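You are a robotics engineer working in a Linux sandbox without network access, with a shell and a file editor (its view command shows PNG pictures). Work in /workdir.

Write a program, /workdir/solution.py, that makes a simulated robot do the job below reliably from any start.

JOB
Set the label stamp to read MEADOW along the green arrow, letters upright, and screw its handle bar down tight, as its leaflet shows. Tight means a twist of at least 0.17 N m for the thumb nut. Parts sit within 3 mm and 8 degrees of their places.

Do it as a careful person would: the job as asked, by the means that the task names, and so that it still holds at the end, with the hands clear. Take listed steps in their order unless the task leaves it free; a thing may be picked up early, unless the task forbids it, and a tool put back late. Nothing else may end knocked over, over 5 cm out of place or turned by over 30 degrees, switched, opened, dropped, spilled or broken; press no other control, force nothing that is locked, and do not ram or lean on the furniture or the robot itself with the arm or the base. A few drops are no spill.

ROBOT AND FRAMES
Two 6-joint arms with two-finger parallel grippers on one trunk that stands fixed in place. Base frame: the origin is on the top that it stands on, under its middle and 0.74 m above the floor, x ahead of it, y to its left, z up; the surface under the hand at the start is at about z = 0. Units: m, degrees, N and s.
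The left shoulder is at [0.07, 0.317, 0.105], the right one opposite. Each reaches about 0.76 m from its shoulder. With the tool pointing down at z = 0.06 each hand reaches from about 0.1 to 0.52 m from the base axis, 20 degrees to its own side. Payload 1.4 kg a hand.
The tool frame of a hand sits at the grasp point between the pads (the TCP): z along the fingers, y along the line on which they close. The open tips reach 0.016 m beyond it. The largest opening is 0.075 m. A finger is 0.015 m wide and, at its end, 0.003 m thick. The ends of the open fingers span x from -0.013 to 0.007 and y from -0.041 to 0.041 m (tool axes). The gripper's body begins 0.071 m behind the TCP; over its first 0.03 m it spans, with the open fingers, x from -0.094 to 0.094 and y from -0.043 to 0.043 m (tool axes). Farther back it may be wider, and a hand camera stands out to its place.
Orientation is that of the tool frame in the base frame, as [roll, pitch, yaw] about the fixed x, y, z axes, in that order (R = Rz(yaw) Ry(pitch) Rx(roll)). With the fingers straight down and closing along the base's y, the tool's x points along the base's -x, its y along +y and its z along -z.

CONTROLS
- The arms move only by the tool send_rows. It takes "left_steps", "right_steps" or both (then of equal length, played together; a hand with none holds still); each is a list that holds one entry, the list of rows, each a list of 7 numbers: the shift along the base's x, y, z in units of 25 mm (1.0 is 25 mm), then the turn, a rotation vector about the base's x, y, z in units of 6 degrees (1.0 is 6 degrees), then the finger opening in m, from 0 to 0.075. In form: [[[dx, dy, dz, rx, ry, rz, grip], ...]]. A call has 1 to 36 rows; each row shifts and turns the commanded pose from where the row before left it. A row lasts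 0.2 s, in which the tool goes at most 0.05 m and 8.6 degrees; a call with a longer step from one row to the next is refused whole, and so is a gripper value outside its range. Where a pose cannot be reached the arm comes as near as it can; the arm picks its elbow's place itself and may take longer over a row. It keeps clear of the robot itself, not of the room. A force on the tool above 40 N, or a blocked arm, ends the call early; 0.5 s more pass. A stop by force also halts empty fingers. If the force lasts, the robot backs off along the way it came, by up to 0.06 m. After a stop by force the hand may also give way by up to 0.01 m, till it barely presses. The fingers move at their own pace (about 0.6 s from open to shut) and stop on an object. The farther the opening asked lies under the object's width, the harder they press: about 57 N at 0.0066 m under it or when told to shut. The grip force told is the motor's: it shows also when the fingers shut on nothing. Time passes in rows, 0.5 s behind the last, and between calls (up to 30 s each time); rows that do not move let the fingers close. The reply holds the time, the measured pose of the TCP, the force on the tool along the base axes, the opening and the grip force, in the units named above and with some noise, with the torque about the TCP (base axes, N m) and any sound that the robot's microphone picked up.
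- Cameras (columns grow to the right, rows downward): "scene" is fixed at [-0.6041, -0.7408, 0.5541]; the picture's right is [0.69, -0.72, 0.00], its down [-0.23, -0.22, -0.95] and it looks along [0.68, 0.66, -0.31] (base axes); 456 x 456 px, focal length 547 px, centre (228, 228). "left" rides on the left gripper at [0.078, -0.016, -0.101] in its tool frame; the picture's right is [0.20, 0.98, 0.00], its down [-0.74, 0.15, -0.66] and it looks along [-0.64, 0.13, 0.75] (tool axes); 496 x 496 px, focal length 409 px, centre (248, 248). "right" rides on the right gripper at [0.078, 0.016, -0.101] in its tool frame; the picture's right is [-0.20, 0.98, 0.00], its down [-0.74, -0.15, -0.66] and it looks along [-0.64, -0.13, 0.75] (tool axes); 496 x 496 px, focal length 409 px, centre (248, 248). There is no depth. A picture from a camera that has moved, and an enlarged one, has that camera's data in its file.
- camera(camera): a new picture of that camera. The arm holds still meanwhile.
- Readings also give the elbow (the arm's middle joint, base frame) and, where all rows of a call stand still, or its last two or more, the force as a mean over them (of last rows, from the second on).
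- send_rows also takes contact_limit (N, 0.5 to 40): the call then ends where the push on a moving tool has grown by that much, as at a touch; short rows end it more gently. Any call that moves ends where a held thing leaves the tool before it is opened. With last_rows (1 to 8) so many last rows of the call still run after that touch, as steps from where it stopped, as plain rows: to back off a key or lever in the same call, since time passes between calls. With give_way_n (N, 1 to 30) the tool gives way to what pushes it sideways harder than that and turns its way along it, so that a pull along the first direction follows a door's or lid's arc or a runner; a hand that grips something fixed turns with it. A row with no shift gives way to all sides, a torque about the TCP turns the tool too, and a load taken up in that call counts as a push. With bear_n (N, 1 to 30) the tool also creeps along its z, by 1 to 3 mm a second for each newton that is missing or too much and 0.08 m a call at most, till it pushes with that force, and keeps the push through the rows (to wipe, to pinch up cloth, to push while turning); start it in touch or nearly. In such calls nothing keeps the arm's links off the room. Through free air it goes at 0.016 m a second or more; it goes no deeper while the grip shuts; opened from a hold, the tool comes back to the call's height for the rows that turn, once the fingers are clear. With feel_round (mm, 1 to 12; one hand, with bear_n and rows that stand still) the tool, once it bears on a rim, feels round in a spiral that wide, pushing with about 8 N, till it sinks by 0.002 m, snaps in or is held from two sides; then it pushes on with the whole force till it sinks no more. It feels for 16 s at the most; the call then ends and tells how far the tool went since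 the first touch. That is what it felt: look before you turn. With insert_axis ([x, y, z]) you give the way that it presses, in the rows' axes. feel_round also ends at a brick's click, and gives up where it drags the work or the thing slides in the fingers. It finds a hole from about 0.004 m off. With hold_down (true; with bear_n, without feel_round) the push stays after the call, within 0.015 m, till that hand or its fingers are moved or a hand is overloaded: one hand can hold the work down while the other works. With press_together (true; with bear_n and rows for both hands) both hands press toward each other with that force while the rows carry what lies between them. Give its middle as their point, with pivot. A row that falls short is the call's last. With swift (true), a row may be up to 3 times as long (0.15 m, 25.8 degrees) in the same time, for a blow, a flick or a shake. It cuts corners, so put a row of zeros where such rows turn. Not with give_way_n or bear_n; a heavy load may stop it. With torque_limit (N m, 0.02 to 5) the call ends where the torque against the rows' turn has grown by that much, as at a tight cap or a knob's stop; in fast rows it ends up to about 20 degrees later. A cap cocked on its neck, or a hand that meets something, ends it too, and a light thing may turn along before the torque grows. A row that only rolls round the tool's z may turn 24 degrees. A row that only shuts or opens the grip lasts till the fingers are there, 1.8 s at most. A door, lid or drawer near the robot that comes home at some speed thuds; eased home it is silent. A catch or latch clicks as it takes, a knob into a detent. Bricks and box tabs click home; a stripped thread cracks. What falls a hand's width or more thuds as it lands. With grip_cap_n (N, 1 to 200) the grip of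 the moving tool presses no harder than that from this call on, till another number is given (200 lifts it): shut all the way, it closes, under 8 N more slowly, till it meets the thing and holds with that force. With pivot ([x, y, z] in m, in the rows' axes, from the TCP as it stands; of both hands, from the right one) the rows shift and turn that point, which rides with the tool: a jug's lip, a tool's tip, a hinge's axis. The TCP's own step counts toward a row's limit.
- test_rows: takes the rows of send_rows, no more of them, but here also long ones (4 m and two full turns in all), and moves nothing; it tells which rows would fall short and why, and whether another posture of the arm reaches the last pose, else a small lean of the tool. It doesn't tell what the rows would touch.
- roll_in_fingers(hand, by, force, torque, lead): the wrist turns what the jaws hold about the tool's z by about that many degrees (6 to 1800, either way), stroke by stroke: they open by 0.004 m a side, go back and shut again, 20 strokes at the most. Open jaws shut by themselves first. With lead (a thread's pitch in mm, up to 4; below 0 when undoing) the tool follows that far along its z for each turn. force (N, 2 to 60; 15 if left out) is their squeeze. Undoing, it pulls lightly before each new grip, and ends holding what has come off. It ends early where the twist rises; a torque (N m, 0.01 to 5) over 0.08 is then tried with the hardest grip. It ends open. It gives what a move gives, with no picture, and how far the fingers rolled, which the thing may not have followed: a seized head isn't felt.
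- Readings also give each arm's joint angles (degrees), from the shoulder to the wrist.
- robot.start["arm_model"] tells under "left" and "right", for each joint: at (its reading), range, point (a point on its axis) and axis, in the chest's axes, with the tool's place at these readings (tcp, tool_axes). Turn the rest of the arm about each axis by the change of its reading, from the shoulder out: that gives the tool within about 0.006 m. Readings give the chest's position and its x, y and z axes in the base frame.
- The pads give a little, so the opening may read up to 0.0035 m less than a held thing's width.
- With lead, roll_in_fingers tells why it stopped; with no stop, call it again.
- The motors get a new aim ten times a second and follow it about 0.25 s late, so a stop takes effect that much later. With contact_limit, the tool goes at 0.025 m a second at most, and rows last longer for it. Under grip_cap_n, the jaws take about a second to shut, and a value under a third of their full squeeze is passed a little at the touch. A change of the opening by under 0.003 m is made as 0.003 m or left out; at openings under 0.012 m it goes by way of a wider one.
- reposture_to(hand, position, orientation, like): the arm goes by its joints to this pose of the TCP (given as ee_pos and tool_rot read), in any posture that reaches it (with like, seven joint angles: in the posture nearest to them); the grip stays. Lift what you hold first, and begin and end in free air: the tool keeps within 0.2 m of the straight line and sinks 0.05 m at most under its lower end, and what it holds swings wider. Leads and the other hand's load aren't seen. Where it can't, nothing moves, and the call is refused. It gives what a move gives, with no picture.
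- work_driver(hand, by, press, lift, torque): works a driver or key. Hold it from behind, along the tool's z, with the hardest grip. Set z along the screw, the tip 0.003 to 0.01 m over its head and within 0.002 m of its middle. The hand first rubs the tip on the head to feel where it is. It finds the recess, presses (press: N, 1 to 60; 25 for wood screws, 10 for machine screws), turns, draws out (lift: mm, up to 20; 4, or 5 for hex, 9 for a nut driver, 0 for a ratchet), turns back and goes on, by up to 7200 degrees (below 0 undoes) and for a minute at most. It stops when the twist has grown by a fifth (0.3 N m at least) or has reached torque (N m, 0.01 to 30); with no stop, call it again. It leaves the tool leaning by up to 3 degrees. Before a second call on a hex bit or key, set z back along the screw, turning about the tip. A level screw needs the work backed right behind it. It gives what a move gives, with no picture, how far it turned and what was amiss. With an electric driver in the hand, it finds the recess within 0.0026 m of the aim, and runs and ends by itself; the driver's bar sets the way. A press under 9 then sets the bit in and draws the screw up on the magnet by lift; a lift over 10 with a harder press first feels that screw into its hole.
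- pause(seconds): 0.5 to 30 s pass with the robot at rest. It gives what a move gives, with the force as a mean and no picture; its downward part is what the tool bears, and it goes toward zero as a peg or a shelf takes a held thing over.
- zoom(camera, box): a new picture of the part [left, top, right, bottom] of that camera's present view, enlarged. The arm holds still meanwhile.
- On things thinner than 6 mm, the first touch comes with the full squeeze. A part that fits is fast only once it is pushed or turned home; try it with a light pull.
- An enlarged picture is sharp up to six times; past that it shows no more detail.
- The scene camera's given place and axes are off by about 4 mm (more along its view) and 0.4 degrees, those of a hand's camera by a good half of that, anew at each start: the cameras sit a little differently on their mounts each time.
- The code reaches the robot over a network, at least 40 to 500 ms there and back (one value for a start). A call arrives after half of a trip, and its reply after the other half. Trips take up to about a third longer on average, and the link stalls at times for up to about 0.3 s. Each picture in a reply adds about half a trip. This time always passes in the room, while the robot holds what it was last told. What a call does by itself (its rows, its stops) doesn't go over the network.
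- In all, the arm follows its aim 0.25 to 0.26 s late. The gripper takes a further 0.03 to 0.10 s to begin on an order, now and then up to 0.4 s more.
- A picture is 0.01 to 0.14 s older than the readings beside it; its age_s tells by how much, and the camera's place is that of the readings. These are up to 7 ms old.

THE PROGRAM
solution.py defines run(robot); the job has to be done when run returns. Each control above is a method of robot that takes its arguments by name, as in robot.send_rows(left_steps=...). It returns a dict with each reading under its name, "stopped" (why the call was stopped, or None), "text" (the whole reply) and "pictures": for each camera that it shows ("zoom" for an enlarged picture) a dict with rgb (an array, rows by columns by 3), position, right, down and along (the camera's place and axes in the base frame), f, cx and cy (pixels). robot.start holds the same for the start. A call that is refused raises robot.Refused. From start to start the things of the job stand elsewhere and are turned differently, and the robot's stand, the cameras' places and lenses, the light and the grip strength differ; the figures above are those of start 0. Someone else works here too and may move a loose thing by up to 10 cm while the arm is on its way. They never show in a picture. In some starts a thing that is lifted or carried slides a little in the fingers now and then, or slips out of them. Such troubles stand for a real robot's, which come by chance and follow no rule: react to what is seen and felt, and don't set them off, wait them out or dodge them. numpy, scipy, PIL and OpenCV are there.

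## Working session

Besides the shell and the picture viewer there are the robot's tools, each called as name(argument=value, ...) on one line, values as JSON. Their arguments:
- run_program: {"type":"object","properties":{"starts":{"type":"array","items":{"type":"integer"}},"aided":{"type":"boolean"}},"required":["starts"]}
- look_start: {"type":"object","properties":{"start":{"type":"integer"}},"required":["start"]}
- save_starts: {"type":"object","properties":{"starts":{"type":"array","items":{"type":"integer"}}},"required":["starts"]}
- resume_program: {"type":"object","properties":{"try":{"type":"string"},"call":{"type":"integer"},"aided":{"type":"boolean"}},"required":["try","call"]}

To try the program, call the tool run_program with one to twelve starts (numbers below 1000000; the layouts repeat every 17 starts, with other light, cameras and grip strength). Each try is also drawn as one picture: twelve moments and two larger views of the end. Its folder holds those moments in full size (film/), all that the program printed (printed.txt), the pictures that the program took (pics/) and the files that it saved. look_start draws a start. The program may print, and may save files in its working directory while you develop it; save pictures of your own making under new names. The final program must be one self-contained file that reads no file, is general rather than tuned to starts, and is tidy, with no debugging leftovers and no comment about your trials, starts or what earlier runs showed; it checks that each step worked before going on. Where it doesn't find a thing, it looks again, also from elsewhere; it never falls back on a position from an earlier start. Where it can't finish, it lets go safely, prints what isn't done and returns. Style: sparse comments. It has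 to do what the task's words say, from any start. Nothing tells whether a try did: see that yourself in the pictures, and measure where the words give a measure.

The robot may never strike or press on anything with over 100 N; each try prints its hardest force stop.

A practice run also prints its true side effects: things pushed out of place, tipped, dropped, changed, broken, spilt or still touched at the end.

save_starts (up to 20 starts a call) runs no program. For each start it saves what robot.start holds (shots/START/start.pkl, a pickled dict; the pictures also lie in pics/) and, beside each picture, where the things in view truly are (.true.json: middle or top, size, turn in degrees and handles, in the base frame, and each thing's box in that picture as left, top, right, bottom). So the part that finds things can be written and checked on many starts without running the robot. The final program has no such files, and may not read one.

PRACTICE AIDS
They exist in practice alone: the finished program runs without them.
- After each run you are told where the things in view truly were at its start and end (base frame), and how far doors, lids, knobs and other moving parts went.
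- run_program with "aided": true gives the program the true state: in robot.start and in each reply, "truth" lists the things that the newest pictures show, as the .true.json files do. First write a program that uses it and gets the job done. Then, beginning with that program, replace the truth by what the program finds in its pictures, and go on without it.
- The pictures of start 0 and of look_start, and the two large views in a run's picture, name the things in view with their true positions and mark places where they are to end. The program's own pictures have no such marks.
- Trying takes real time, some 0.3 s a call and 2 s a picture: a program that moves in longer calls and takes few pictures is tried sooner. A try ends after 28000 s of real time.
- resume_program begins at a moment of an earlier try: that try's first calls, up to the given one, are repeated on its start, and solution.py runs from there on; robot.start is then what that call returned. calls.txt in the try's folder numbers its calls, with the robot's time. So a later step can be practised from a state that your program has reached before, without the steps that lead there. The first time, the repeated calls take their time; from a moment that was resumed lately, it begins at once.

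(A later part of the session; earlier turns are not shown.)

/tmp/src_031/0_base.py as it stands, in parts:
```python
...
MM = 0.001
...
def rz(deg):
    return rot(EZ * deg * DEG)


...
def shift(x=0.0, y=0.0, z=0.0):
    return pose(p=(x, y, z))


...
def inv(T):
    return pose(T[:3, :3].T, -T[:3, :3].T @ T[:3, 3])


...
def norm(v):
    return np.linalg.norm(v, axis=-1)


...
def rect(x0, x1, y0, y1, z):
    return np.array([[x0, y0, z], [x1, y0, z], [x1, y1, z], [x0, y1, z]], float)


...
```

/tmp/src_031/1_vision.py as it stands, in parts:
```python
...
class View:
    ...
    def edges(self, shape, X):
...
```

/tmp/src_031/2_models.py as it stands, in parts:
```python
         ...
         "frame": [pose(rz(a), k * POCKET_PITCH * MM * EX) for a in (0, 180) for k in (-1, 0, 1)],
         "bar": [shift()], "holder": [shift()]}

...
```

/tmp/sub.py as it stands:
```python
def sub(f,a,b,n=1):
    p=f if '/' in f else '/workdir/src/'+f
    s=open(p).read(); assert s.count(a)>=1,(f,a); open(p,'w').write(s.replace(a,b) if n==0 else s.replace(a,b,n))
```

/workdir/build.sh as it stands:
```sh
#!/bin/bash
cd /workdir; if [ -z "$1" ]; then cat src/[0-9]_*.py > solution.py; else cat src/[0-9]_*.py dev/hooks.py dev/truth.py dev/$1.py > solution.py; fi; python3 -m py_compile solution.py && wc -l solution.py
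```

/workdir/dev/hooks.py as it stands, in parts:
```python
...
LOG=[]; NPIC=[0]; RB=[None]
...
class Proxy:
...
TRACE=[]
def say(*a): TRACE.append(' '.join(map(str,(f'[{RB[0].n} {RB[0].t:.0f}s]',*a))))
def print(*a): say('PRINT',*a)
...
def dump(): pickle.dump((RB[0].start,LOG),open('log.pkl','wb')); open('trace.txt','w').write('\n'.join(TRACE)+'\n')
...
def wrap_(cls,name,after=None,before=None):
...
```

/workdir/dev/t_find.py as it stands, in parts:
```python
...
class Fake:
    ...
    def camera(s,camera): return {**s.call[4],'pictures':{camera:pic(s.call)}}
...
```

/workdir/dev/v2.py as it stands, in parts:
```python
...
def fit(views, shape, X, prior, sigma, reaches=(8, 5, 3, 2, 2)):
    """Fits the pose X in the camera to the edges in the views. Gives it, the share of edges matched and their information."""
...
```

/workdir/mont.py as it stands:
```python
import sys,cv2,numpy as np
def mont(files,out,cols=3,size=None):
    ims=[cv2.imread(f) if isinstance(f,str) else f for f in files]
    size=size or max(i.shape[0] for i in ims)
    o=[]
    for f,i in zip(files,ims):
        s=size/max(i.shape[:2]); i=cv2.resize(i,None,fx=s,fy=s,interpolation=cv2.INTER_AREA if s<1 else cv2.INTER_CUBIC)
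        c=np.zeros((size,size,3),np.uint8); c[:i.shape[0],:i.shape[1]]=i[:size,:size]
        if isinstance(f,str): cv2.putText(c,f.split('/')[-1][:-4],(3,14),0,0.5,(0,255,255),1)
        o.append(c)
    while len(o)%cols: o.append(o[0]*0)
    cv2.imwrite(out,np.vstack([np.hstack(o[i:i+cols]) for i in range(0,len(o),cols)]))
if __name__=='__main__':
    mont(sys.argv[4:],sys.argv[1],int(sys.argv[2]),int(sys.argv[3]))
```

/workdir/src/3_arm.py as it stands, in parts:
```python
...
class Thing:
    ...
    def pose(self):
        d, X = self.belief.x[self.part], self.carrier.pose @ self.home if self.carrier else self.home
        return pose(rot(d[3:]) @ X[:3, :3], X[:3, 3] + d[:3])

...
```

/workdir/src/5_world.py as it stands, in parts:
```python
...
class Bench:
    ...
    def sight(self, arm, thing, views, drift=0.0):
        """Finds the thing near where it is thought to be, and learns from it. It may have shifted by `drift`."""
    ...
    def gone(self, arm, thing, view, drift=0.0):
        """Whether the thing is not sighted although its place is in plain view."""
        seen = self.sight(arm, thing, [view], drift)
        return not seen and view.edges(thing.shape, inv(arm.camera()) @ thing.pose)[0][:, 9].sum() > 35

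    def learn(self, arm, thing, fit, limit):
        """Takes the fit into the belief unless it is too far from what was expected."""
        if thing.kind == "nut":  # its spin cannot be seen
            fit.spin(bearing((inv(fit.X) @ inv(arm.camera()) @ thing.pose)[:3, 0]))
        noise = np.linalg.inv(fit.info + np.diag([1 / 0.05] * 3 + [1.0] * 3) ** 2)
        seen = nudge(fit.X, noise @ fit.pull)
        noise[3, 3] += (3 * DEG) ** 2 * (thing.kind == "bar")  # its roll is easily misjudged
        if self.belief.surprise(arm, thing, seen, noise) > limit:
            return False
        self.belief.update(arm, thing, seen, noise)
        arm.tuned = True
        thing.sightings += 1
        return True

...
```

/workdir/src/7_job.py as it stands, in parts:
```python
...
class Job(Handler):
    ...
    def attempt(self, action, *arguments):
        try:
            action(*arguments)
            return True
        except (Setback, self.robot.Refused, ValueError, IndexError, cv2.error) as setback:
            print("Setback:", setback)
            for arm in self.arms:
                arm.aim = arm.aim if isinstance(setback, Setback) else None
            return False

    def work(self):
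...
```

```bash
cd /workdir && cat > /tmp/p.py <<'EOF'
exec(open('/tmp/sub.py').read())
sub('src/5_world.py','''        seen = self.sight(arm, thing, [view], drift)
        return not seen and view.edges(thing.shape, inv(arm.camera()) @ thing.pose)[0][:, 9].sum() > 35
''','''        if self.sight(arm, thing, [view], drift):
            return False
        return not thing.known or view.edges(thing.shape, inv(arm.camera()) @ thing.pose)[0][:, 9].sum() > 35
''')
sub('src/7_job.py','''        except (Setback, self.robot.Refused, ValueError, IndexError, cv2.error) as setback:
''','''        except (Setback, self.robot.Refused, ValueError, TypeError, IndexError, cv2.error) as setback:
''')
EOF
python3 /tmp/p.py && ./build.sh x14 && python3 dev/t_find.py 034_start128 034_start125:130 033_start119:80 2>&1 | grep -v rss | cut -c1-300
```

```text
2087 solution.py
034_start128 45s frame 4mm -1 | holder 1mm 179 | leaflet 9mm 1 | M 1mm -0 | E 2mm -1 | A 1mm -0 | D 1mm -0 | O 1mm -0 | W 4mm -1 | bar 7mm 180 | 1 5mm -158 | 2 2mm -81
034_start125:130 71s frame 12mm -1 | holder 9mm 179 | leaflet 14mm 0 | M 12mm -1 | E 13mm -1 | A 15mm -0 | D 12mm -1 | O 11mm -1 | W 13mm -0 | bar 15mm 179 | 1 15mm -139 | 2 13mm -145
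033_start119:80 46s frame 13mm -0 | holder 12mm 180 | leaflet 12mm -1 | M 12mm -0 | E 11mm 1 | A 12mm -0 | D 13mm -0 | O 12mm -0 | W 13mm -0 | bar 13mm 0 | 1 13mm 94 | 2 13mm -96
```

```bash
cd /workdir && cat > dev/x15.py <<'EOF'
NOTE=[]
def _sv(job,r,st):
    T={}
    for e in LOG:
        if e[0]=='call':
            for t in e[4].get('truth') or []: T[(t['name'],tuple(np.round(t['centre'][:2],2)))]=t
    names={'block':'letter block','nut':'thumb nut','bar':'handle bar','frame':'stamp frame','holder':'letter holder'}
    out=[]
    for t in job.things:
        if not t.known: out.append(t.name+' missing'); continue
        if t is job.leaflet: continue
        d=min([norm((np.array(u['centre'])-t.centre)[:2]) for u in T.values() if u['name']==names[t.kind]],default=9)
        if d>0.02: out.append(f'{t.name} off {d/MM:.0f}')
    NOTE.append(f"lookouts {sum('lookout' in l for l in TRACE)} {out}")
wrap_(Finder,'survey',_sv)
def run(robot):
    robot=Proxy(robot); t0=time.time()
    try: Job(robot).work()
    except Exception: say('CRASH',traceback.format_exc())
    dump()
    builtins.print(*NOTE,f'cpu {time.process_time():.0f}s')
    for l in [l for l in TRACE if 'PRINT' in l or 'CRASH' in l][-8:]: builtins.print(l.replace('PRINT ','').replace('Setback: ','')[:100])
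EOF
./build.sh x15
```

```text
2089 solution.py
```

run_program(starts=[128,125,131,132,133,134], aided=true)

```text
start 128: the program ran to its end; ended at 1515 s after 719 calls; force stops 0; side effects: none; picture: runs/035_start128/film.png
truly, at the start (base frame, m): letter block middle [0.39, 0.292, 0.017], turned 2.0 degrees; letter block middle [0.172, 0.006, 0.017], turned 19.0 degrees; letter block middle [0.256, 0.269, 0.017], turned 72.0 degrees; letter block middle [0.232, 0.084, 0.017], turned 14.0 degrees; letter block middle [0.323, 0.303, 0.017], turned 169.0 degrees; letter block middle [0.426, -0.082, 0.017], turned 163.0 degrees; handle bar middle [0.379, -0.48, 0.032], turned 143.0 degrees; thumb nut middle [0.274, 0.014, 0.007], turned 77.0 degrees; letter holder middle [0.337, 0.155, 0.009], turned -90.0 degrees; stamp frame middle [0.352, -0.09, 0.044], turned -90.0 degrees; stamp leaflet middle [0.567, 0.002, 0.133], turned -88.0 degrees; toy lantern middle [0.242, -0.661, 0.049], turned -90.0 degrees; toadstool stem middle [0.242, -0.703, 0.033], turned -90.0 degrees
truly, at the end (base frame, m): letter block middle [0.353, -0.035, 0.028], turned -90.0 degrees; letter block middle [0.352, -0.057, 0.028], turned -90.0 degrees; letter block middle [0.352, -0.101, 0.028], turned -90.0 degrees; letter block middle [0.352, -0.123, 0.028], turned -90.0 degrees; letter block middle [0.352, -0.146, 0.028], turned -90.0 degrees; handle bar middle [0.352, -0.09, 0.077], turned 89.0 degrees; thumb nut middle [0.353, -0.005, 0.064], turned -125.0 degrees; thumb nut middle [0.351, -0.175, 0.064], turned 36.0 degrees; toy lantern middle [0.242, -0.661, 0.049], turned -90.0 degrees; letter holder middle [0.337, 0.155, 0.009], turned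 -90.0 degrees; toadstool stem middle [0.242, -0.703, 0.033], turned -90.0 degrees; toadstool cap middle [0.332, -0.69, 0.01], turned -90.0 degrees; toadstool stem middle [0.242, -0.745, 0.033], turned -90.0 degrees; stamp frame middle [0.352, -0.09, 0.044], turned -90.0 degrees; peg holder middle [0.242, -0.745, 0.01], turned -90.0 degrees; chimney pot middle [0.242, -0.787, 0.027], turned -90.0 degrees
lookouts 12 ['letter holder off 26'] cpu 96s
[719 1514s] Done: the stamp reads MEADOW and both thumb nuts are tight.

start 125: the program ran to its end; ended at 1393 s after 752 calls; force stops 0; side effects: none; picture: runs/035_start125/film.png
truly, at the start (base frame, m): letter block middle [0.109, -0.066, 0.017], turned -3.0 degrees; letter block middle [0.207, -0.165, 0.017], turned -139.0 degrees; letter block middle [0.435, -0.297, 0.017], turned -108.0 degrees; letter block middle [0.271, -0.098, 0.017], turned -180.0 degrees; letter block middle [0.464, -0.142, 0.017], turned 165.0 degrees; handle bar middle [0.189, -0.445, 0.032], turned 147.0 degrees; thumb nut middle [0.232, -0.256, 0.007], turned 146.0 degrees; thumb nut middle [0.31, -0.293, 0.007], turned 140.0 degrees; stamp frame middle [0.352, -0.14, 0.044], turned -90.0 degrees; letter holder middle [0.337, 0.105, 0.009], turned -90.0 degrees; stamp leaflet middle [0.629, -0.182, 0.133], turned -90.0 degrees; plant feed carton middle [0.392, 0.665, 0.01], turned -82.0 degrees; coir tablet middle [0.317, 0.67, 0.01], turned -90.0 degrees; charcoal carton middle [0.237, 0.665, 0.01], turned -96.0 degrees
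truly, at the end (base frame, m): letter block middle [0.353, -0.108, 0.028], turned -90.0 degrees; letter block middle [0.352, -0.129, 0.028], turned -91.0 degrees; letter block middle [0.352, -0.152, 0.028], turned -90.0 degrees; letter block middle [0.352, -0.173, 0.028], turned -91.0 degrees; letter block middle [0.351, -0.196, 0.028], turned -90.0 degrees; handle bar middle [0.352, -0.141, 0.077], turned -90.0 degrees; thumb nut middle [0.353, -0.055, 0.064], turned 133.0 degrees; thumb nut middle [0.352, -0.225, 0.064], turned 75.0 degrees; charcoal carton middle [0.237, 0.665, 0.01], turned -96.0 degrees; stamp frame middle [0.352, -0.14, 0.044], turned -90.0 degrees; toy lantern middle [0.242, -0.711, 0.049], turned -90.0 degrees; coir tablet middle [0.317, 0.67, 0.01], turned -90.0 degrees; letter holder middle [0.337, 0.105, 0.009], turned -90.0 degrees; plant feed carton middle [0.392, 0.665, 0.01], turned -82.0 degrees; toadstool stem middle [0.242, -0.753, 0.033], turned -90.0 degrees; toadstool cap middle [0.332, -0.74, 0.01], turned -90.0 degrees
lookouts 25 [] cpu 135s
[545 953s] the thumb nut 2 is not where it was
[752 1393s] Done: the stamp reads MEADOW and both thumb nuts are tight.

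start 131: the program ran to its end; ended at 1377 s after 790 calls; force stops 0; side effects: none; picture: runs/035_start131/film.png
truly, at the start (base frame, m): letter block middle [0.176, 0.205, 0.017], turned 129.0 degrees; letter block middle [0.263, -0.014, 0.017], turned -140.0 degrees; letter block middle [0.228, -0.129, 0.017], turned 17.0 degrees; letter block middle [0.443, 0.042, 0.017], turned 22.0 degrees; letter block middle [0.448, -0.097, 0.017], turned 131.0 degrees; handle bar middle [0.463, -0.318, 0.032], turned -103.0 degrees; thumb nut middle [0.33, -0.339, 0.007], turned -121.0 degrees; thumb nut middle [0.275, -0.431, 0.007], turned -32.0 degrees; stamp frame middle [0.352, -0.14, 0.044], turned -90.0 degrees; letter holder middle [0.333, 0.099, 0.009], turned -93.0 degrees; stamp leaflet middle [0.617, -0.17, 0.133], turned -92.0 degrees; plant feed carton middle [0.392, 0.665, 0.01], turned -82.0 degrees; coir tablet middle [0.317, 0.67, 0.01], turned -90.0 degrees; charcoal carton middle [0.237, 0.665, 0.01], turned -96.0 degrees
truly, at the end (base frame, m): letter block middle [0.352, -0.085, 0.028], turned -90.0 degrees; letter block middle [0.352, -0.107, 0.028], turned -90.0 degrees; letter block middle [0.352, -0.128, 0.028], turned -90.0 degrees; letter block middle [0.352, -0.151, 0.028], turned -90.0 degrees; letter block middle [0.352, -0.172, 0.028], turned -90.0 degrees; letter block middle [0.351, -0.194, 0.028], turned -90.0 degrees; handle bar middle [0.352, -0.14, 0.077], turned -91.0 degrees; thumb nut middle [0.352, -0.225, 0.064], turned 72.0 degrees; thumb nut middle [0.352, -0.055, 0.064], turned 26.0 degrees; toy lantern middle [0.242, -0.711, 0.049], turned -90.0 degrees; coir tablet middle [0.317,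 0.67, 0.01], turned -90.0 degrees; stamp frame middle [0.352, -0.14, 0.044], turned -90.0 degrees; letter holder middle [0.333, 0.099, 0.009], turned -93.0 degrees; toadstool stem middle [0.242, -0.753, 0.033], turned -90.0 degrees; plant feed carton middle [0.392, 0.665, 0.01], turned -82.0 degrees; toadstool cap middle [0.332, -0.74, 0.01], turned -90.0 degrees
lookouts 11 [] cpu 103s
[81 130s] the left arm stopped in row 5 (left hand): the held thing left the tool; the commanded pos
[377 515s] the right arm stopped in row 5 (right hand): the held thing left the tool; the commanded 
[790 1377s] Done: the stamp reads MEADOW and both thumb nuts are tight.

start 132: the program ran to its end; ended at 1561 s after 761 calls; force stops 0; side effects: none; picture: runs/035_start132/film.png
truly, at the start (base frame, m): letter block middle [0.436, 0.177, 0.017], turned 23.0 degrees; letter block middle [0.528, 0.117, 0.017], turned 20.0 degrees; letter block middle [0.421, -0.113, 0.017], turned -14.0 degrees; letter block middle [0.275, 0.034, 0.017], turned -44.0 degrees; letter block middle [0.27, -0.013, 0.017], turned -109.0 degrees; handle bar middle [0.189, -0.49, 0.032], turned 45.0 degrees; thumb nut middle [0.204, -0.011, 0.007], turned -175.0 degrees; thumb nut middle [0.199, -0.351, 0.007], turned -93.0 degrees; letter holder middle [0.337, 0.155, 0.009], turned -90.0 degrees; stamp frame middle [0.352, -0.09, 0.044], turned -90.0 degrees; stamp leaflet middle [0.631, -0.149, 0.133], turned -86.0 degrees; toy lantern middle [0.242, -0.661, 0.049], turned -90.0 degrees; toadstool cap middle [0.332, -0.69, 0.01], turned -90.0 degrees; plant feed carton middle [0.392, 0.715, 0.01], turned -82.0 degrees; toadstool stem middle [0.242, -0.703, 0.033],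 turned -90.0 degrees
truly, at the end (base frame, m): letter block middle [0.352, -0.035, 0.028], turned -90.0 degrees; letter block middle [0.352, -0.057, 0.028], turned -90.0 degrees; letter block middle [0.352, -0.079, 0.028], turned -90.0 degrees; letter block middle [0.352, -0.101, 0.028], turned -90.0 degrees; letter block middle [0.352, -0.123, 0.028], turned -90.0 degrees; letter block middle [0.352, -0.146, 0.028], turned -91.0 degrees; handle bar middle [0.351, -0.09, 0.077], turned 90.0 degrees; thumb nut middle [0.353, -0.005, 0.064], turned -5.0 degrees; thumb nut middle [0.351, -0.175, 0.064], turned -149.0 degrees; toy lantern middle [0.242, -0.661, 0.049], turned -90.0 degrees; letter holder middle [0.337, 0.155, 0.009], turned -90.0 degrees; toadstool stem middle [0.242, -0.703, 0.033], turned -90.0 degrees; toadstool stem middle [0.242, -0.745, 0.033], turned -90.0 degrees; toadstool cap middle [0.332, -0.69, 0.01], turned -90.0 degrees; charcoal carton middle [0.237, 0.715, 0.01], turned -96.0 degrees; peg holder middle [0.242, -0.745, 0.01], turned -90.0 degrees
lookouts 13 [] cpu 101s
[569 1101s] the thumb nut 2 has moved
[761 1561s] Done: the stamp reads MEADOW and both thumb nuts are tight.

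start 133: the program ran to its end; ended at 1412 s after 754 calls; force stops 0; side effects: none; picture: runs/035_start133/film.png
truly, at the start (base frame, m): letter block middle [0.226, 0.202, 0.017], turned 89.0 degrees; letter block middle [0.354, -0.2, 0.017], turned -38.0 degrees; letter block middle [0.591, -0.209, 0.017], turned -158.0 degrees; letter block middle [0.114, -0.07, 0.017], turned 140.0 degrees; letter block middle [0.249, -0.119, 0.017], turned 145.0 degrees; letter block middle [0.172, -0.134, 0.017], turned 43.0 degrees; handle bar middle [0.439, -0.447, 0.032], turned -75.0 degrees; thumb nut middle [0.505, -0.318, 0.007], turned 120.0 degrees; thumb nut middle [0.558, -0.259, 0.007], turned 177.0 degrees; stamp frame middle [0.419, -0.133, 0.044], turned -45.0 degrees; letter holder middle [0.235, 0.03, 0.009], turned -45.0 degrees; stamp leaflet middle [0.648, 0.007, 0.133], turned -48.0 degrees
truly, at the end (base frame, m): letter block middle [0.38, -0.094, 0.028], turned -45.0 degrees; letter block middle [0.396, -0.109, 0.028], turned -45.0 degrees; letter block middle [0.411, -0.125, 0.028], turned -45.0 degrees; letter block middle [0.442, -0.157, 0.028], turned -45.0 degrees; letter block middle [0.458, -0.173, 0.028], turned -45.0 degrees; handle bar middle [0.418, -0.133, 0.077], turned -45.0 degrees; thumb nut middle [0.359, -0.073, 0.064], turned 135.0 degrees; thumb nut middle [0.479, -0.194, 0.064], turned 5.0 degrees; stamp frame middle [0.419, -0.133, 0.044], turned -45.0 degrees; charcoal carton middle [-0.232, 0.355, 0.01], turned -51.0 degrees; letter holder middle [0.235, 0.03, 0.009], turned -45.0 degrees
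lookouts 15 [] cpu 98s
[162 262s] the letter A is not where it was
[754 1412s] Done: the stamp reads MEADOW and both thumb nuts are tight.

start 134: the program ran to its end; ended at 1441 s after 794 calls; force stops 0; side effects: none; picture: runs/035_start134/film.png
truly, at the start (base frame, m): letter block middle [0.352, 0.276, 0.017], turned -43.0 degrees; letter block middle [0.523, 0.238, 0.017], turned 61.0 degrees; letter block middle [0.226, 0.281, 0.017], turned 55.0 degrees; letter block middle [0.534, 0.163, 0.017], turned -33.0 degrees; letter block middle [0.446, 0.027, 0.017], turned 133.0 degrees; letter block middle [0.304, -0.178, 0.017], turned -169.0 degrees; handle bar middle [0.305, -0.344, 0.032], turned 11.0 degrees; thumb nut middle [0.435, -0.185, 0.007], turned 21.0 degrees; thumb nut middle [0.406, -0.471, 0.007], turned -26.0 degrees; letter holder middle [0.337, 0.155, 0.009], turned -90.0 degrees; stamp frame middle [0.352, -0.09, 0.044], turned -90.0 degrees; stamp leaflet middle [0.64, -0.082, 0.133], turned -91.0 degrees; toy lantern middle [0.242, -0.661, 0.049], turned -90.0 degrees; toadstool cap middle [0.332, -0.69, 0.01], turned -90.0 degrees; plant feed carton middle [0.392, 0.715, 0.01], turned -82.0 degrees; coir tablet middle [0.317, 0.72, 0.01], turned -90.0 degrees
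truly, at the end (base frame, m): letter block middle [0.353, -0.034, 0.028], turned -91.0 degrees; letter block middle [0.352, -0.101, 0.028], turned -90.0 degrees; letter block middle [0.352, -0.122, 0.028], turned -91.0 degrees; letter block middle [0.352, -0.145, 0.028], turned -91.0 degrees; handle bar middle [0.352, -0.089, 0.077], turned 89.0 degrees; thumb nut middle [0.352, -0.175, 0.064], turned 177.0 degrees; thumb nut middle [0.353, -0.005, 0.064], turned -149.0 degrees; toy lantern middle [0.242, -0.661, 0.049], turned -90.0 degrees; letter holder middle [0.337, 0.155, 0.009], turned -90.0 degrees; toadstool stem middle [0.242, -0.703, 0.033], turned -90.0 degrees; charcoal carton middle [0.237, 0.715, 0.01], turned -96.0 degrees; toadstool cap middle [0.332, -0.69, 0.01], turned -90.0 degrees; toadstool stem middle [0.242, -0.745, 0.033], turned -90.0 degrees; peg holder middle [0.242, -0.745, 0.01], turned -90.0 degrees; coir tablet middle [0.317, 0.72, 0.01], turned -90.0 degrees; stamp frame middle [0.352, -0.09, 0.044], turned -90.0 degrees
lookouts 11 [] cpu 109s
[68 123s] the letter M is not where it was
[113 200s] the right arm stopped in row 12 (right hand): the held thing left the tool; the commanded
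[404 590s] the right arm stopped in row 6 (right hand): the held thing left the tool; the commanded 
[421 614s] the right arm stopped in row 6 (right hand): the held thing left the tool; the commanded 
[794 1441s] Done: the stamp reads MEADOW and both thumb nuts are tight.
```

```bash
cd /workdir && grep "holder\|handle bar\|lookout" runs/035_start128/trace.txt | head -34 | cut -c1-110; ls runs/035_start128/d*holder* | tr '\n' ' '; python3 mont.py /tmp/m.png 4 380 $(ls runs/035_start128/d*holder* | head -4)
```

```text
[14 28s] lookout right [ 60. -11.   9.  -5. -10.  55.]
[19 28s] noid handle bar 0.95 n233
[19 28s] noid handle bar 0.79 n106
[19 28s] see r handle bar FAIL 0.86 n133 [  3.4   6.6 -22.3  12.   -6.1  -0. ]
[19 28s] ADOPT handle bar False
[22 42s] lookout right [ 60.   0.  -2.  -5. -10.  55.]
[24 42s] see r letter holder FAIL 0.79 n96 [ 0.1 -1.   7.3 -6.3 -0.3 -0. ]
[24 42s] ADOPT letter holder False
[24 42s] noid handle bar 0.81 n95
[30 62s] lookout left [  0. -24.  25.  -5. -10.  55.]
[33 62s] see l letter holder ok 0.88 n60 [ 0.3 -0.1  5.4 -0.6 -2.   0. ]
[33 62s] ADOPT letter holder True [0.36 0.18 0.01] [ 0. -0.  1.] 0
[36 77s] lookout left [-15.   0.  -2.  -5.  10. -55.]
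[37 77s] see l letter holder ok 0.72 n144 [ 0.9  0.4  2.  -0.7 -0.3 -0.1]
[38 77s] noid handle bar 0.57 n51
[38 77s] noid handle bar 0.57 n51
[38 77s] noid handle bar 0.57 n51
[41 87s] lookout left [-30.  20. -28.  -5.  10. -55.]
[45 95s] lookout left [-60.  31. -42.  -5.  10. -55.]
[46 95s] see l handle bar ok 0.91 n165 [ 0.4 -1.9 -3.6 -3.4 -0.8  0. ]
[46 95s] ADOPT handle bar True [ 0.37 -0.48  0.03] [ 0. -0.  1.] -37
[49 105s] lookout left [ -45.   20.  -28.   -5.    8. -105.]
[53 112s] lookout left [ -60.   31.  -43.   -5.    8. -105.]
[57 119s] lookout left [ -45.   31.  -42.   -5.    8. -105.]
[58 119s] sightfail l handle bar 0.00 n2
[65 141s] lookout right [ 45.   0.  -2.  -5. -10.  55.]
[66 141s] sightfail r letter holder 0.48 n107
[69 148s] lookout right [ 30.  -0.  -2.  -5. -10.  55.]
[70 148s] sightfail r letter holder 0.21 n19
[73 154s] lookout right [ 30. -13.  11.  -5. -10.  55.]
[74 154s] sightfail r letter holder 0.00 n0
[310 543s] lookout right [ 45.  -1.  -2.  -5. -10.  55.]
[319 543s] PLAN handle bar right at [ 0.37 -0.48  0.03] up [-0. -0.  1.] head 53 lean 10 w30 goal 0.4s
[323 555s] see r handle bar ok 0.97 n186 [-0.1 -1.6  1.2  0.  -0.2 -0.1]
runs/035_start128/d0024_letterholder_FAIL.jpg runs/035_start128/d0033_letterholder.jpg runs/035_start128/d0037_letterholder.jpg runs/035_start128/d0066_letterholder_NOSIGHT.jpg runs/035_start128/d0070_letterholder_NOSIGHT.jpg runs/035_start128/d0074_letterholder_NOSIGHT.jpg 
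```

View /tmp/m.png

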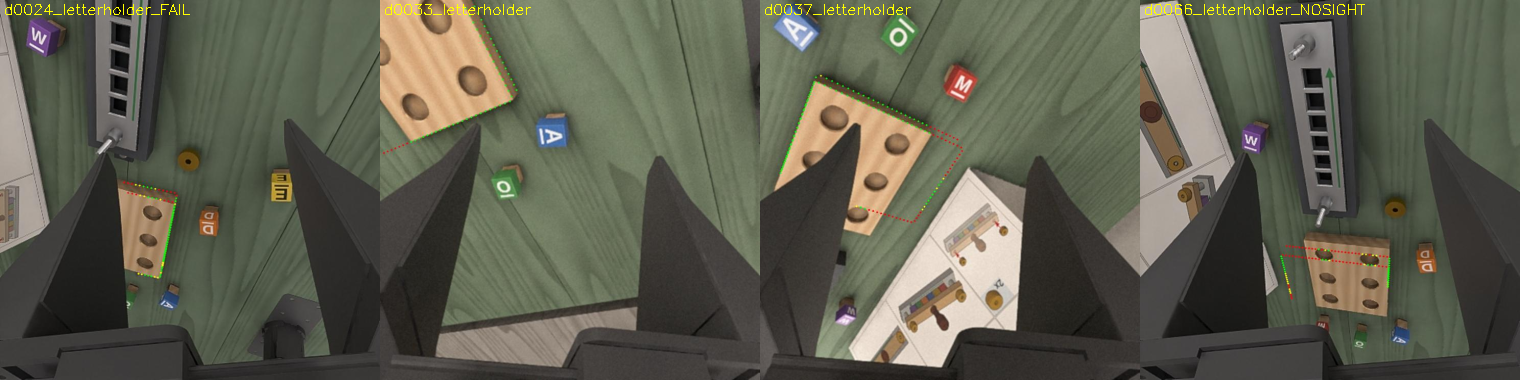

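```bash
cd /workdir && cat > /tmp/p.py <<'EOF'
exec(open('/tmp/sub.py').read())
sub('src/2_models.py','''         "bar": [shift()], "holder": [shift()]}''','''         "bar": [shift()], "holder": [shift(), *(pose(rz(90), p * MM) for p in rect(-20, 20, -20, 20, 0))]}''')
sub('src/5_world.py','''thing.sightings += 1''','''thing.sightings += fit.share > 0.8''')
EOF
python3 /tmp/p.py && ./build.sh x15 && python3 dev/t_find.py 035_start128:75 035_start131:65 2>&1 | grep -v rss | cut -c1-300
```

```text
2089 solution.py
035_start128:75 52s frame 4mm -0 | holder 3mm 180 | leaflet 3mm 1 | M 2mm -1 | E 3mm -1 | A 1mm -1 | D 3mm 0 | O 1mm -0 | W 5mm -1 | bar 8mm -0 | 1 4mm -157 | 2 3mm -73
035_start131:65 38s frame 7mm 1 | holder 4mm 1 | leaflet 23mm 2 | M 3mm 1 | E 4mm 1 | A 6mm 2 | D 6mm 1 | O 4mm -89 LYING | W 7mm 1 | bar 11mm 1 | 1 9mm 122 | 2 11mm 38
```

run_program(starts=[135,136,137,138,139,140], aided=true)

```text
start 135: the program ran to its end; ended at 1323 s after 705 calls; force stops 0; side effects: none; picture: runs/036_start135/film.png
truly, at the start (base frame, m): letter block middle [0.209, 0.34, 0.017], turned -81.0 degrees; letter block middle [0.441, 0.45, 0.017], turned 98.0 degrees; letter block middle [0.227, 0.124, 0.017], turned 176.0 degrees; letter block middle [0.437, 0.265, 0.017], turned -37.0 degrees; letter block middle [0.178, 0.021, 0.017], turned -36.0 degrees; handle bar middle [0.312, -0.315, 0.032], turned -27.0 degrees; thumb nut middle [0.162, -0.157, 0.007], turned -23.0 degrees; thumb nut middle [0.428, -0.012, 0.007], turned 152.0 degrees; letter holder middle [0.337, 0.305, 0.009], turned -90.0 degrees; stamp leaflet middle [0.602, 0.158, 0.133], turned -79.0 degrees; stamp frame middle [0.352, 0.06, 0.044], turned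 -90.0 degrees; toy lantern middle [0.242, -0.511, 0.049], turned -90.0 degrees; toadstool cap middle [0.332, -0.54, 0.01], turned -90.0 degrees; toadstool stem middle [0.242, -0.553, 0.033], turned -90.0 degrees; toadstool cap middle [0.377, -0.6, 0.01], turned -90.0 degrees; toadstool stem middle [0.242, -0.595, 0.033], turned -90.0 degrees
truly, at the end (base frame, m): letter block middle [0.352, 0.115, 0.028], turned -90.0 degrees; letter block middle [0.352, 0.093, 0.028], turned -90.0 degrees; letter block middle [0.352, 0.071, 0.028], turned -90.0 degrees; letter block middle [0.352, 0.048, 0.028], turned -90.0 degrees; handle bar middle [0.352, 0.059, 0.077], turned -90.0 degrees; thumb nut middle [0.351, -0.025, 0.064], turned 57.0 degrees; thumb nut middle [0.353, 0.145, 0.064], turned 127.0 degrees; toy lantern middle [0.242, -0.511, 0.049], turned -90.0 degrees; toadstool stem middle [0.242, -0.553, 0.033], turned -90.0 degrees; toadstool stem middle [0.242, -0.595, 0.033], turned -90.0 degrees; letter holder middle [0.337, 0.305, 0.009], turned -90.0 degrees; peg holder middle [0.242, -0.595, 0.01], turned -90.0 degrees; toadstool cap middle [0.332, -0.54, 0.01], turned -90.0 degrees; chimney pot middle [0.242, -0.637, 0.027], turned -90.0 degrees; toadstool stem middle [0.242, -0.679, 0.033], turned -90.0 degrees; toadstool cap middle [0.377, -0.6, 0.01], turned -90.0 degrees
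lookouts 12 [] cpu 87s
[705 1323s] Done: the stamp reads MEADOW and both thumb nuts are tight.

start 136: the program ran to its end; ended at 1354 s after 729 calls; force stops 0; side effects: none; picture: runs/036_start136/film.png
truly, at the start (base frame, m): letter block middle [0.273, 0.22, 0.017], turned -10.0 degrees; letter block middle [0.336, 0.51, 0.017], turned 122.0 degrees; letter block middle [0.203, 0.335, 0.017], turned -111.0 degrees; letter block middle [0.458, 0.279, 0.017], turned 119.0 degrees; letter block middle [0.208, 0.159, 0.017], turned -146.0 degrees; letter block middle [0.562, 0.443, 0.017], turned -125.0 degrees; handle bar middle [0.146, -0.076, 0.032], turned 62.0 degrees; thumb nut middle [0.218, 0.096, 0.007], turned -93.0 degrees; thumb nut middle [0.423, -0.019, 0.007], turned 94.0 degrees; toadstool cap middle [0.332, -0.44, 0.01], turned -90.0 degrees; letter holder middle [0.337, 0.405, 0.009], turned -90.0 degrees; peg holder middle [0.242, -0.495, 0.01], turned -90.0 degrees
truly, at the end (base frame, m): letter block middle [0.352, 0.215, 0.028], turned -90.0 degrees; letter block middle [0.352, 0.193, 0.028], turned -90.0 degrees; letter block middle [0.352, 0.171, 0.028], turned -90.0 degrees; letter block middle [0.352, 0.149, 0.028], turned -90.0 degrees; handle bar middle [0.352, 0.16, 0.077], turned 89.0 degrees; thumb nut middle [0.353, 0.245, 0.064], turned -67.0 degrees; thumb nut middle [0.351, 0.075, 0.064], turned 67.0 degrees; toy lantern middle [0.242, -0.411, 0.049], turned -90.0 degrees; toadstool stem middle [0.242, -0.453, 0.033], turned -90.0 degrees; toadstool stem middle [0.242, -0.495, 0.033], turned -90.0 degrees; peg holder middle [0.242, -0.495, 0.01], turned -90.0 degrees; chimney pot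 middle [0.242, -0.537, 0.027], turned -90.0 degrees; letter holder middle [0.337, 0.405, 0.009], turned -90.0 degrees; toadstool cap middle [0.332, -0.44, 0.01], turned -90.0 degrees; toadstool stem middle [0.242, -0.579, 0.033], turned -90.0 degrees; toadstool cap middle [0.377, -0.5, 0.01], turned -90.0 degrees
lookouts 18 [] cpu 111s
[729 1354s] Done: the stamp reads MEADOW and both thumb nuts are tight.

start 137: the program ran to its end; ended at 1387 s after 765 calls; force stops 0; side effects: none; picture: runs/036_start137/film.png
truly, at the start (base frame, m): letter block middle [0.451, -0.013, 0.017], turned 80.0 degrees; letter block middle [0.48, 0.28, 0.017], turned 85.0 degrees; letter block middle [0.237, 0.224, 0.017], turned 69.0 degrees; letter block middle [0.472, 0.222, 0.017], turned 166.0 degrees; letter block middle [0.531, 0.35, 0.017], turned -127.0 degrees; letter block middle [0.205, 0.16, 0.017], turned 27.0 degrees; handle bar middle [0.348, -0.338, 0.032], turned 150.0 degrees; thumb nut middle [0.21, -0.189, 0.007], turned 148.0 degrees; letter holder middle [0.337, 0.305, 0.009], turned -90.0 degrees; stamp frame middle [0.352, 0.06, 0.044], turned -90.0 degrees; toy lantern middle [0.242, -0.511, 0.049], turned -90.0 degrees; toadstool cap middle [0.332, -0.54, 0.01], turned -90.0 degrees; toadstool stem middle [0.242, -0.553, 0.033], turned -90.0 degrees; stamp leaflet middle [0.629, 0.065, 0.133], turned -89.0 degrees; toadstool cap middle [0.377, -0.6, 0.01], turned -90.0 degrees; toadstool stem middle [0.242, -0.595, 0.033], turned -90.0 degrees
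truly, at the end (base frame, m): letter block middle [0.352, 0.116, 0.028], turned -90.0 degrees; letter block middle [0.352, 0.094, 0.028], turned -90.0 degrees; letter block middle [0.352, 0.072, 0.028], turned -90.0 degrees; letter block middle [0.352, 0.05, 0.028], turned -90.0 degrees; letter block middle [0.352, 0.006, 0.028], turned -90.0 degrees; handle bar middle [0.352, 0.061, 0.077], turned 89.0 degrees; thumb nut middle [0.352, 0.145, 0.064], turned -126.0 degrees; thumb nut middle [0.351, -0.025, 0.064], turned 25.0 degrees; toy lantern middle [0.242, -0.511, 0.049], turned -90.0 degrees; toadstool stem middle [0.242, -0.553, 0.033], turned -90.0 degrees; toadstool stem middle [0.242, -0.595, 0.033], turned -90.0 degrees; letter holder middle [0.337, 0.305, 0.009], turned -90.0 degrees; peg holder middle [0.242, -0.595, 0.01], turned -90.0 degrees; toadstool cap middle [0.332, -0.54, 0.01], turned -90.0 degrees; chimney pot middle [0.242, -0.637, 0.027], turned -90.0 degrees; toadstool stem middle [0.242, -0.679, 0.033], turned -90.0 degrees
lookouts 13 [] cpu 92s
[765 1387s] Done: the stamp reads MEADOW and both thumb nuts are tight.

start 138: the program ran to its end; ended at 1657 s after 847 calls; force stops 0; side effects: none; picture: runs/036_start138/film.png
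truly, at the start (base frame, m): letter block middle [0.46, 0.027, 0.017], turned 151.0 degrees; letter block middle [0.236, -0.105, 0.017], turned -167.0 degrees; letter block middle [0.426, 0.115, 0.017], turned -166.0 degrees; letter block middle [0.448, 0.171, 0.017], turned -62.0 degrees; letter block middle [0.257, 0.024, 0.017], turned 179.0 degrees; handle bar middle [0.268, -0.411, 0.032], turned 102.0 degrees; thumb nut middle [0.278, -0.226, 0.007], turned 141.0 degrees; thumb nut middle [0.485, -0.295, 0.007], turned 165.0 degrees; letter holder middle [0.337, 0.205, 0.009], turned -90.0 degrees; stamp frame middle [0.352, -0.04, 0.044], turned -90.0 degrees; stamp leaflet middle [0.615, -0.042, 0.133], turned -88.0 degrees; toy lantern middle [0.242, -0.611, 0.049], turned -90.0 degrees; toadstool cap middle [0.332, -0.64, 0.01], turned -90.0 degrees; toadstool stem middle [0.242, -0.653, 0.033], turned -90.0 degrees; toadstool cap middle [0.377, -0.7, 0.01], turned -90.0 degrees; toadstool stem middle [0.242, -0.695, 0.033], turned -90.0 degrees
truly, at the end (base frame, m): letter block middle [0.353, 0.016, 0.028], turned -90.0 degrees; letter block middle [0.352, -0.006, 0.028], turned -90.0 degrees; letter block middle [0.352, -0.029, 0.028], turned -90.0 degrees; letter block middle [0.352, -0.05, 0.028], turned -90.0 degrees; letter block middle [0.352, -0.095, 0.028], turned -90.0 degrees; handle bar middle [0.352, -0.04, 0.077], turned 90.0 degrees; thumb nut middle [0.353, 0.045, 0.064], turned 90.0 degrees; thumb nut middle [0.352, -0.125, 0.064], turned 168.0 degrees; toy lantern middle [0.242, -0.611, 0.049], turned -90.0 degrees; toadstool stem middle [0.242, -0.653, 0.033], turned -90.0 degrees; letter holder middle [0.337, 0.205, 0.009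], turned -90.0 degrees; toadstool stem middle [0.242, -0.695, 0.033], turned -90.0 degrees; toadstool cap middle [0.332, -0.64, 0.01], turned -90.0 degrees; peg holder middle [0.242, -0.695, 0.01], turned -90.0 degrees; charcoal carton middle [0.237, 0.765, 0.01], turned -96.0 degrees; toadstool cap middle [0.377, -0.7, 0.01], turned -90.0 degrees
lookouts 15 [] cpu 113s
[236 389s] the letter D is not where it was
[847 1657s] Done: the stamp reads MEADOW and both thumb nuts are tight.

start 139: the program ran to its end; ended at 1354 s after 785 calls; force stops 0; side effects: none; picture: runs/036_start139/film.png
truly, at the start (base frame, m): letter block middle [0.222, 0.006, 0.017], turned -42.0 degrees; letter block middle [0.426, -0.045, 0.017], turned 150.0 degrees; letter block middle [0.435, 0.194, 0.017], turned -25.0 degrees; letter block middle [0.504, 0.286, 0.017], turned -177.0 degrees; letter block middle [0.207, 0.236, 0.017], turned -161.0 degrees; letter block middle [0.382, 0.4, 0.017], turned 54.0 degrees; handle bar middle [0.162, -0.215, 0.032], turned 89.0 degrees; thumb nut middle [0.446, 0.04, 0.007], turned -173.0 degrees; thumb nut middle [0.425, -0.117, 0.007], turned 15.0 degrees; letter holder middle [0.337, 0.205, 0.009], turned -90.0 degrees; stamp frame middle [0.352, -0.04, 0.044], turned -90.0 degrees; stamp leaflet middle [0.591, 0.013, 0.133], turned -93.0 degrees
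truly, at the end (base frame, m): letter block middle [0.353, 0.015, 0.028], turned -91.0 degrees; letter block middle [0.352, -0.007, 0.028], turned -91.0 degrees; letter block middle [0.352, -0.029, 0.028], turned -91.0 degrees; letter block middle [0.352, -0.051, 0.028], turned -91.0 degrees; handle bar middle [0.351, -0.04, 0.077], turned 90.0 degrees; thumb nut middle [0.353, 0.045, 0.064], turned 108.0 degrees; thumb nut middle [0.352, -0.125, 0.064], turned -11.0 degrees; toy lantern middle [0.242, -0.611, 0.049], turned -90.0 degrees; toadstool stem middle [0.242, -0.653, 0.033], turned -90.0 degrees; letter holder middle [0.337, 0.205, 0.009], turned -90.0 degrees; toadstool stem middle [0.242, -0.695, 0.033], turned -90.0 degrees; toadstool cap middle [0.332, -0.64, 0.01], turned -90.0 degrees; peg holder middle [0.242, -0.695, 0.01], turned -90.0 degrees; toadstool cap middle [0.377, -0.7, 0.01], turned -90.0 degrees; stamp frame middle [0.352, -0.04, 0.044], turned -90.0 degrees; toadstool cap middle [0.337, -0.765, 0.01], turned -90.0 degrees
lookouts 19 [] cpu 122s
[42 66s] the sightings contradict each other
[339 474s] the letter W is not where it was
[785 1354s] Done: the stamp reads MEADOW and both thumb nuts are tight.

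start 140: the program ran to its end; ended at 1247 s after 740 calls; force stops 0; side effects: none; picture: runs/036_start140/film.png
truly, at the start (base frame, m): letter block middle [0.074, 0.039, 0.017], turned 114.0 degrees; letter block middle [0.474, 0.0, 0.017], turned -84.0 degrees; letter block middle [0.243, -0.062, 0.017], turned -130.0 degrees; letter block middle [0.43, 0.234, 0.017], turned 133.0 degrees; letter block middle [0.442, -0.112, 0.017], turned -101.0 degrees; letter block middle [0.278, 0.003, 0.017], turned 155.0 degrees; handle bar middle [0.416, -0.305, 0.032], turned -110.0 degrees; thumb nut middle [0.228, -0.143, 0.007], turned -105.0 degrees; thumb nut middle [0.195, -0.025, 0.007], turned 72.0 degrees; letter holder middle [0.337, 0.155, 0.009], turned -90.0 degrees; stamp frame middle [0.352, -0.09, 0.044], turned -90.0 degrees; stamp leaflet middle [0.619, -0.123, 0.133], turned -86.0 degrees; toadstool stem middle [0.242, -0.703, 0.033], turned -90.0 degrees
truly, at the end (base frame, m): letter block middle [0.353, -0.034, 0.028], turned -90.0 degrees; letter block middle [0.352, -0.057, 0.028], turned -90.0 degrees; letter block middle [0.352, -0.079, 0.028], turned -90.0 degrees; letter block middle [0.352, -0.101, 0.028], turned -90.0 degrees; letter block middle [0.352, -0.144, 0.028], turned -90.0 degrees; handle bar middle [0.352, -0.089, 0.077], turned -90.0 degrees; thumb nut middle [0.351, -0.175, 0.064], turned -116.0 degrees; thumb nut middle [0.352, -0.005, 0.064], turned -6.0 degrees; toy lantern middle [0.242, -0.661, 0.049], turned -90.0 degrees; letter holder middle [0.337, 0.155, 0.009], turned -90.0 degrees; toadstool stem middle [0.242, -0.703, 0.033], turned -90.0 degrees; toadstool cap middle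 [0.332, -0.69, 0.01], turned -90.0 degrees; peg holder middle [0.242, -0.745, 0.01], turned -90.0 degrees; stamp frame middle [0.352, -0.09, 0.044], turned -90.0 degrees
lookouts 10 [] cpu 86s
[389 496s] the right arm stopped in row 6 (right hand): the held thing left the tool; the commanded 
[740 1247s] Done: the stamp reads MEADOW and both thumb nuts are tight.
```

```bash
cd /workdir && awk -F'[][ ]' '$2<=42' runs/036_start139/trace.txt | grep -v "noid\|sightfail.* 0.00" | cut -c1-105
```

```text
[0 0s] STEP g
[1 0s] mount left True 0.95 [ 0.2 -1.1  2.2 -0.   0.   0.1]
[2 0s] mount right True 0.99 [-0.5 -0.3  1.3  0.   0.   0.1]
[9 15s] lookout right [ 45.  -0.  -2.  -5. -10.  55.]
[11 15s] see r letter E ok 1.00 n118 [ 0.8 -0.  -6.9 -0.  -2.6 -0. ]
[11 15s] ADOPT letter E True [ 0.43 -0.06  0.02] [ 0. -0.  1.] 149
[12 15s] see r letter A ok 0.98 n94 [ 0.  -0.   1.5 -0.  -0.  -0. ]
[12 15s] ADOPT letter A True [0.45 0.18 0.02] [ 0. -0.  1.] -26
[13 15s] see r thumb nut 1 ok 0.97 n94 [-0.  -0.   2.  -0.1  0.3  0. ]
[13 15s] ADOPT thumb nut 1 True [ 0.43 -0.13  0.01] [0. 0. 1.] 0
[14 15s] see r stamp frame ok 0.90 n348 [ 0.   0.   1.2  0.3 -0.1 -0. ]
[14 15s] ADOPT stamp frame True [ 0.36 -0.05  0.04] [-0.  0.  1.] -92
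[14 15s] see r letter holder ok 1.00 n100 [-0.3 -0.   1.6 -0.1  1.8 -0. ]
[14 15s] ADOPT letter holder True [0.35 0.2  0.01] [-0.  0.  1.] -92
[17 31s] lookout right [ 75. -11.  10.  -5.  10. -55.]
[18 31s] see r stamp frame ok 0.79 n165 [ 4.3 -6.1 -0.9 -0.3 -0.   0.1]
[18 31s] see r letter holder ok 1.00 n46 [-0.8  2.  -0.2  0.   0.6 -0.1]
[19 31s] see r letter M ok 0.99 n169 [-0.1 -0.2 -2.2 -0.7  0.3  0. ]
[19 31s] ADOPT letter M True [ 0.23 -0.    0.02] [ 0. -0.  1.] -42
[23 40s] lookout right [  75.  -25.   25.   -5.    8. -105.]
[25 40s] see r handle bar ok 0.90 n163 [ 1.3  0.8 -0.3  1.4 -2.4 -0. ]
[25 40s] ADOPT handle bar True [ 0.16 -0.22  0.03] [0. 0. 1.] -91
[26 46s] SETBACK no free way for the right arm
[27 47s] SETBACK no free way for the right arm
[33 60s] lookout left [ 15. -11.  10.  -5.  10. -55.]
[34 60s] see l letter holder ok 1.00 n32 [ 0.5 12.2 -7.5 -0.3 -2.1  1.6]
[34 60s] see l letter A ok 0.88 n22 [ 1.7 -2.5  3.8 -0.4 -1.8 -0.5]
[35 60s] see l letter D FAIL 1.00 n144 [-0.  -0.4 14.  -1.3  0.2  0. ]
[35 60s] ADOPT letter D False
[36 60s] see l letter W FAIL 1.00 n124 [ 0.3  0.3 15.3  0.8 -1.2 -0. ]
[36 60s] ADOPT letter W False
[39 66s] lookout left [-15.   1.  -2.  -5.  10. -55.]
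[40 66s] see l letter holder ok 0.77 n146 [ -4.5 -11.6  -4.4   0.    0.1   0. ]
[40 66s] see l letter A FAIL 0.91 n112 [-0.2  4.7 18.1  0.5 -0.6 -0.9]
[40 66s] sightfail l letter A 0.91 n112
[41 66s] see l letter D FAIL 0.99 n116 [-0.4 -0.1 22.8 -0.4  1.4 -0. ]
[41 66s] ADOPT letter D False
[42 66s] see l thumb nut 1 FAIL 0.98 n99 [ 22.9 163.5  22.9   0.4  -1.7  -0.2]
[42 66s] see l thumb nut 2 FAIL 0.98 n99 [ 0.2  0.  22.9  0.4 -1.7 -0. ]
[42 66s] sightfail l thumb nut 2 0.27 n99
[42 66s] ADOPT thumb nut 2 False
[42 66s] SETBACK the sightings contradict each other
[42 66s] PRINT Setback: the sightings contradict each other
[42 66s] STEP free_hands
```

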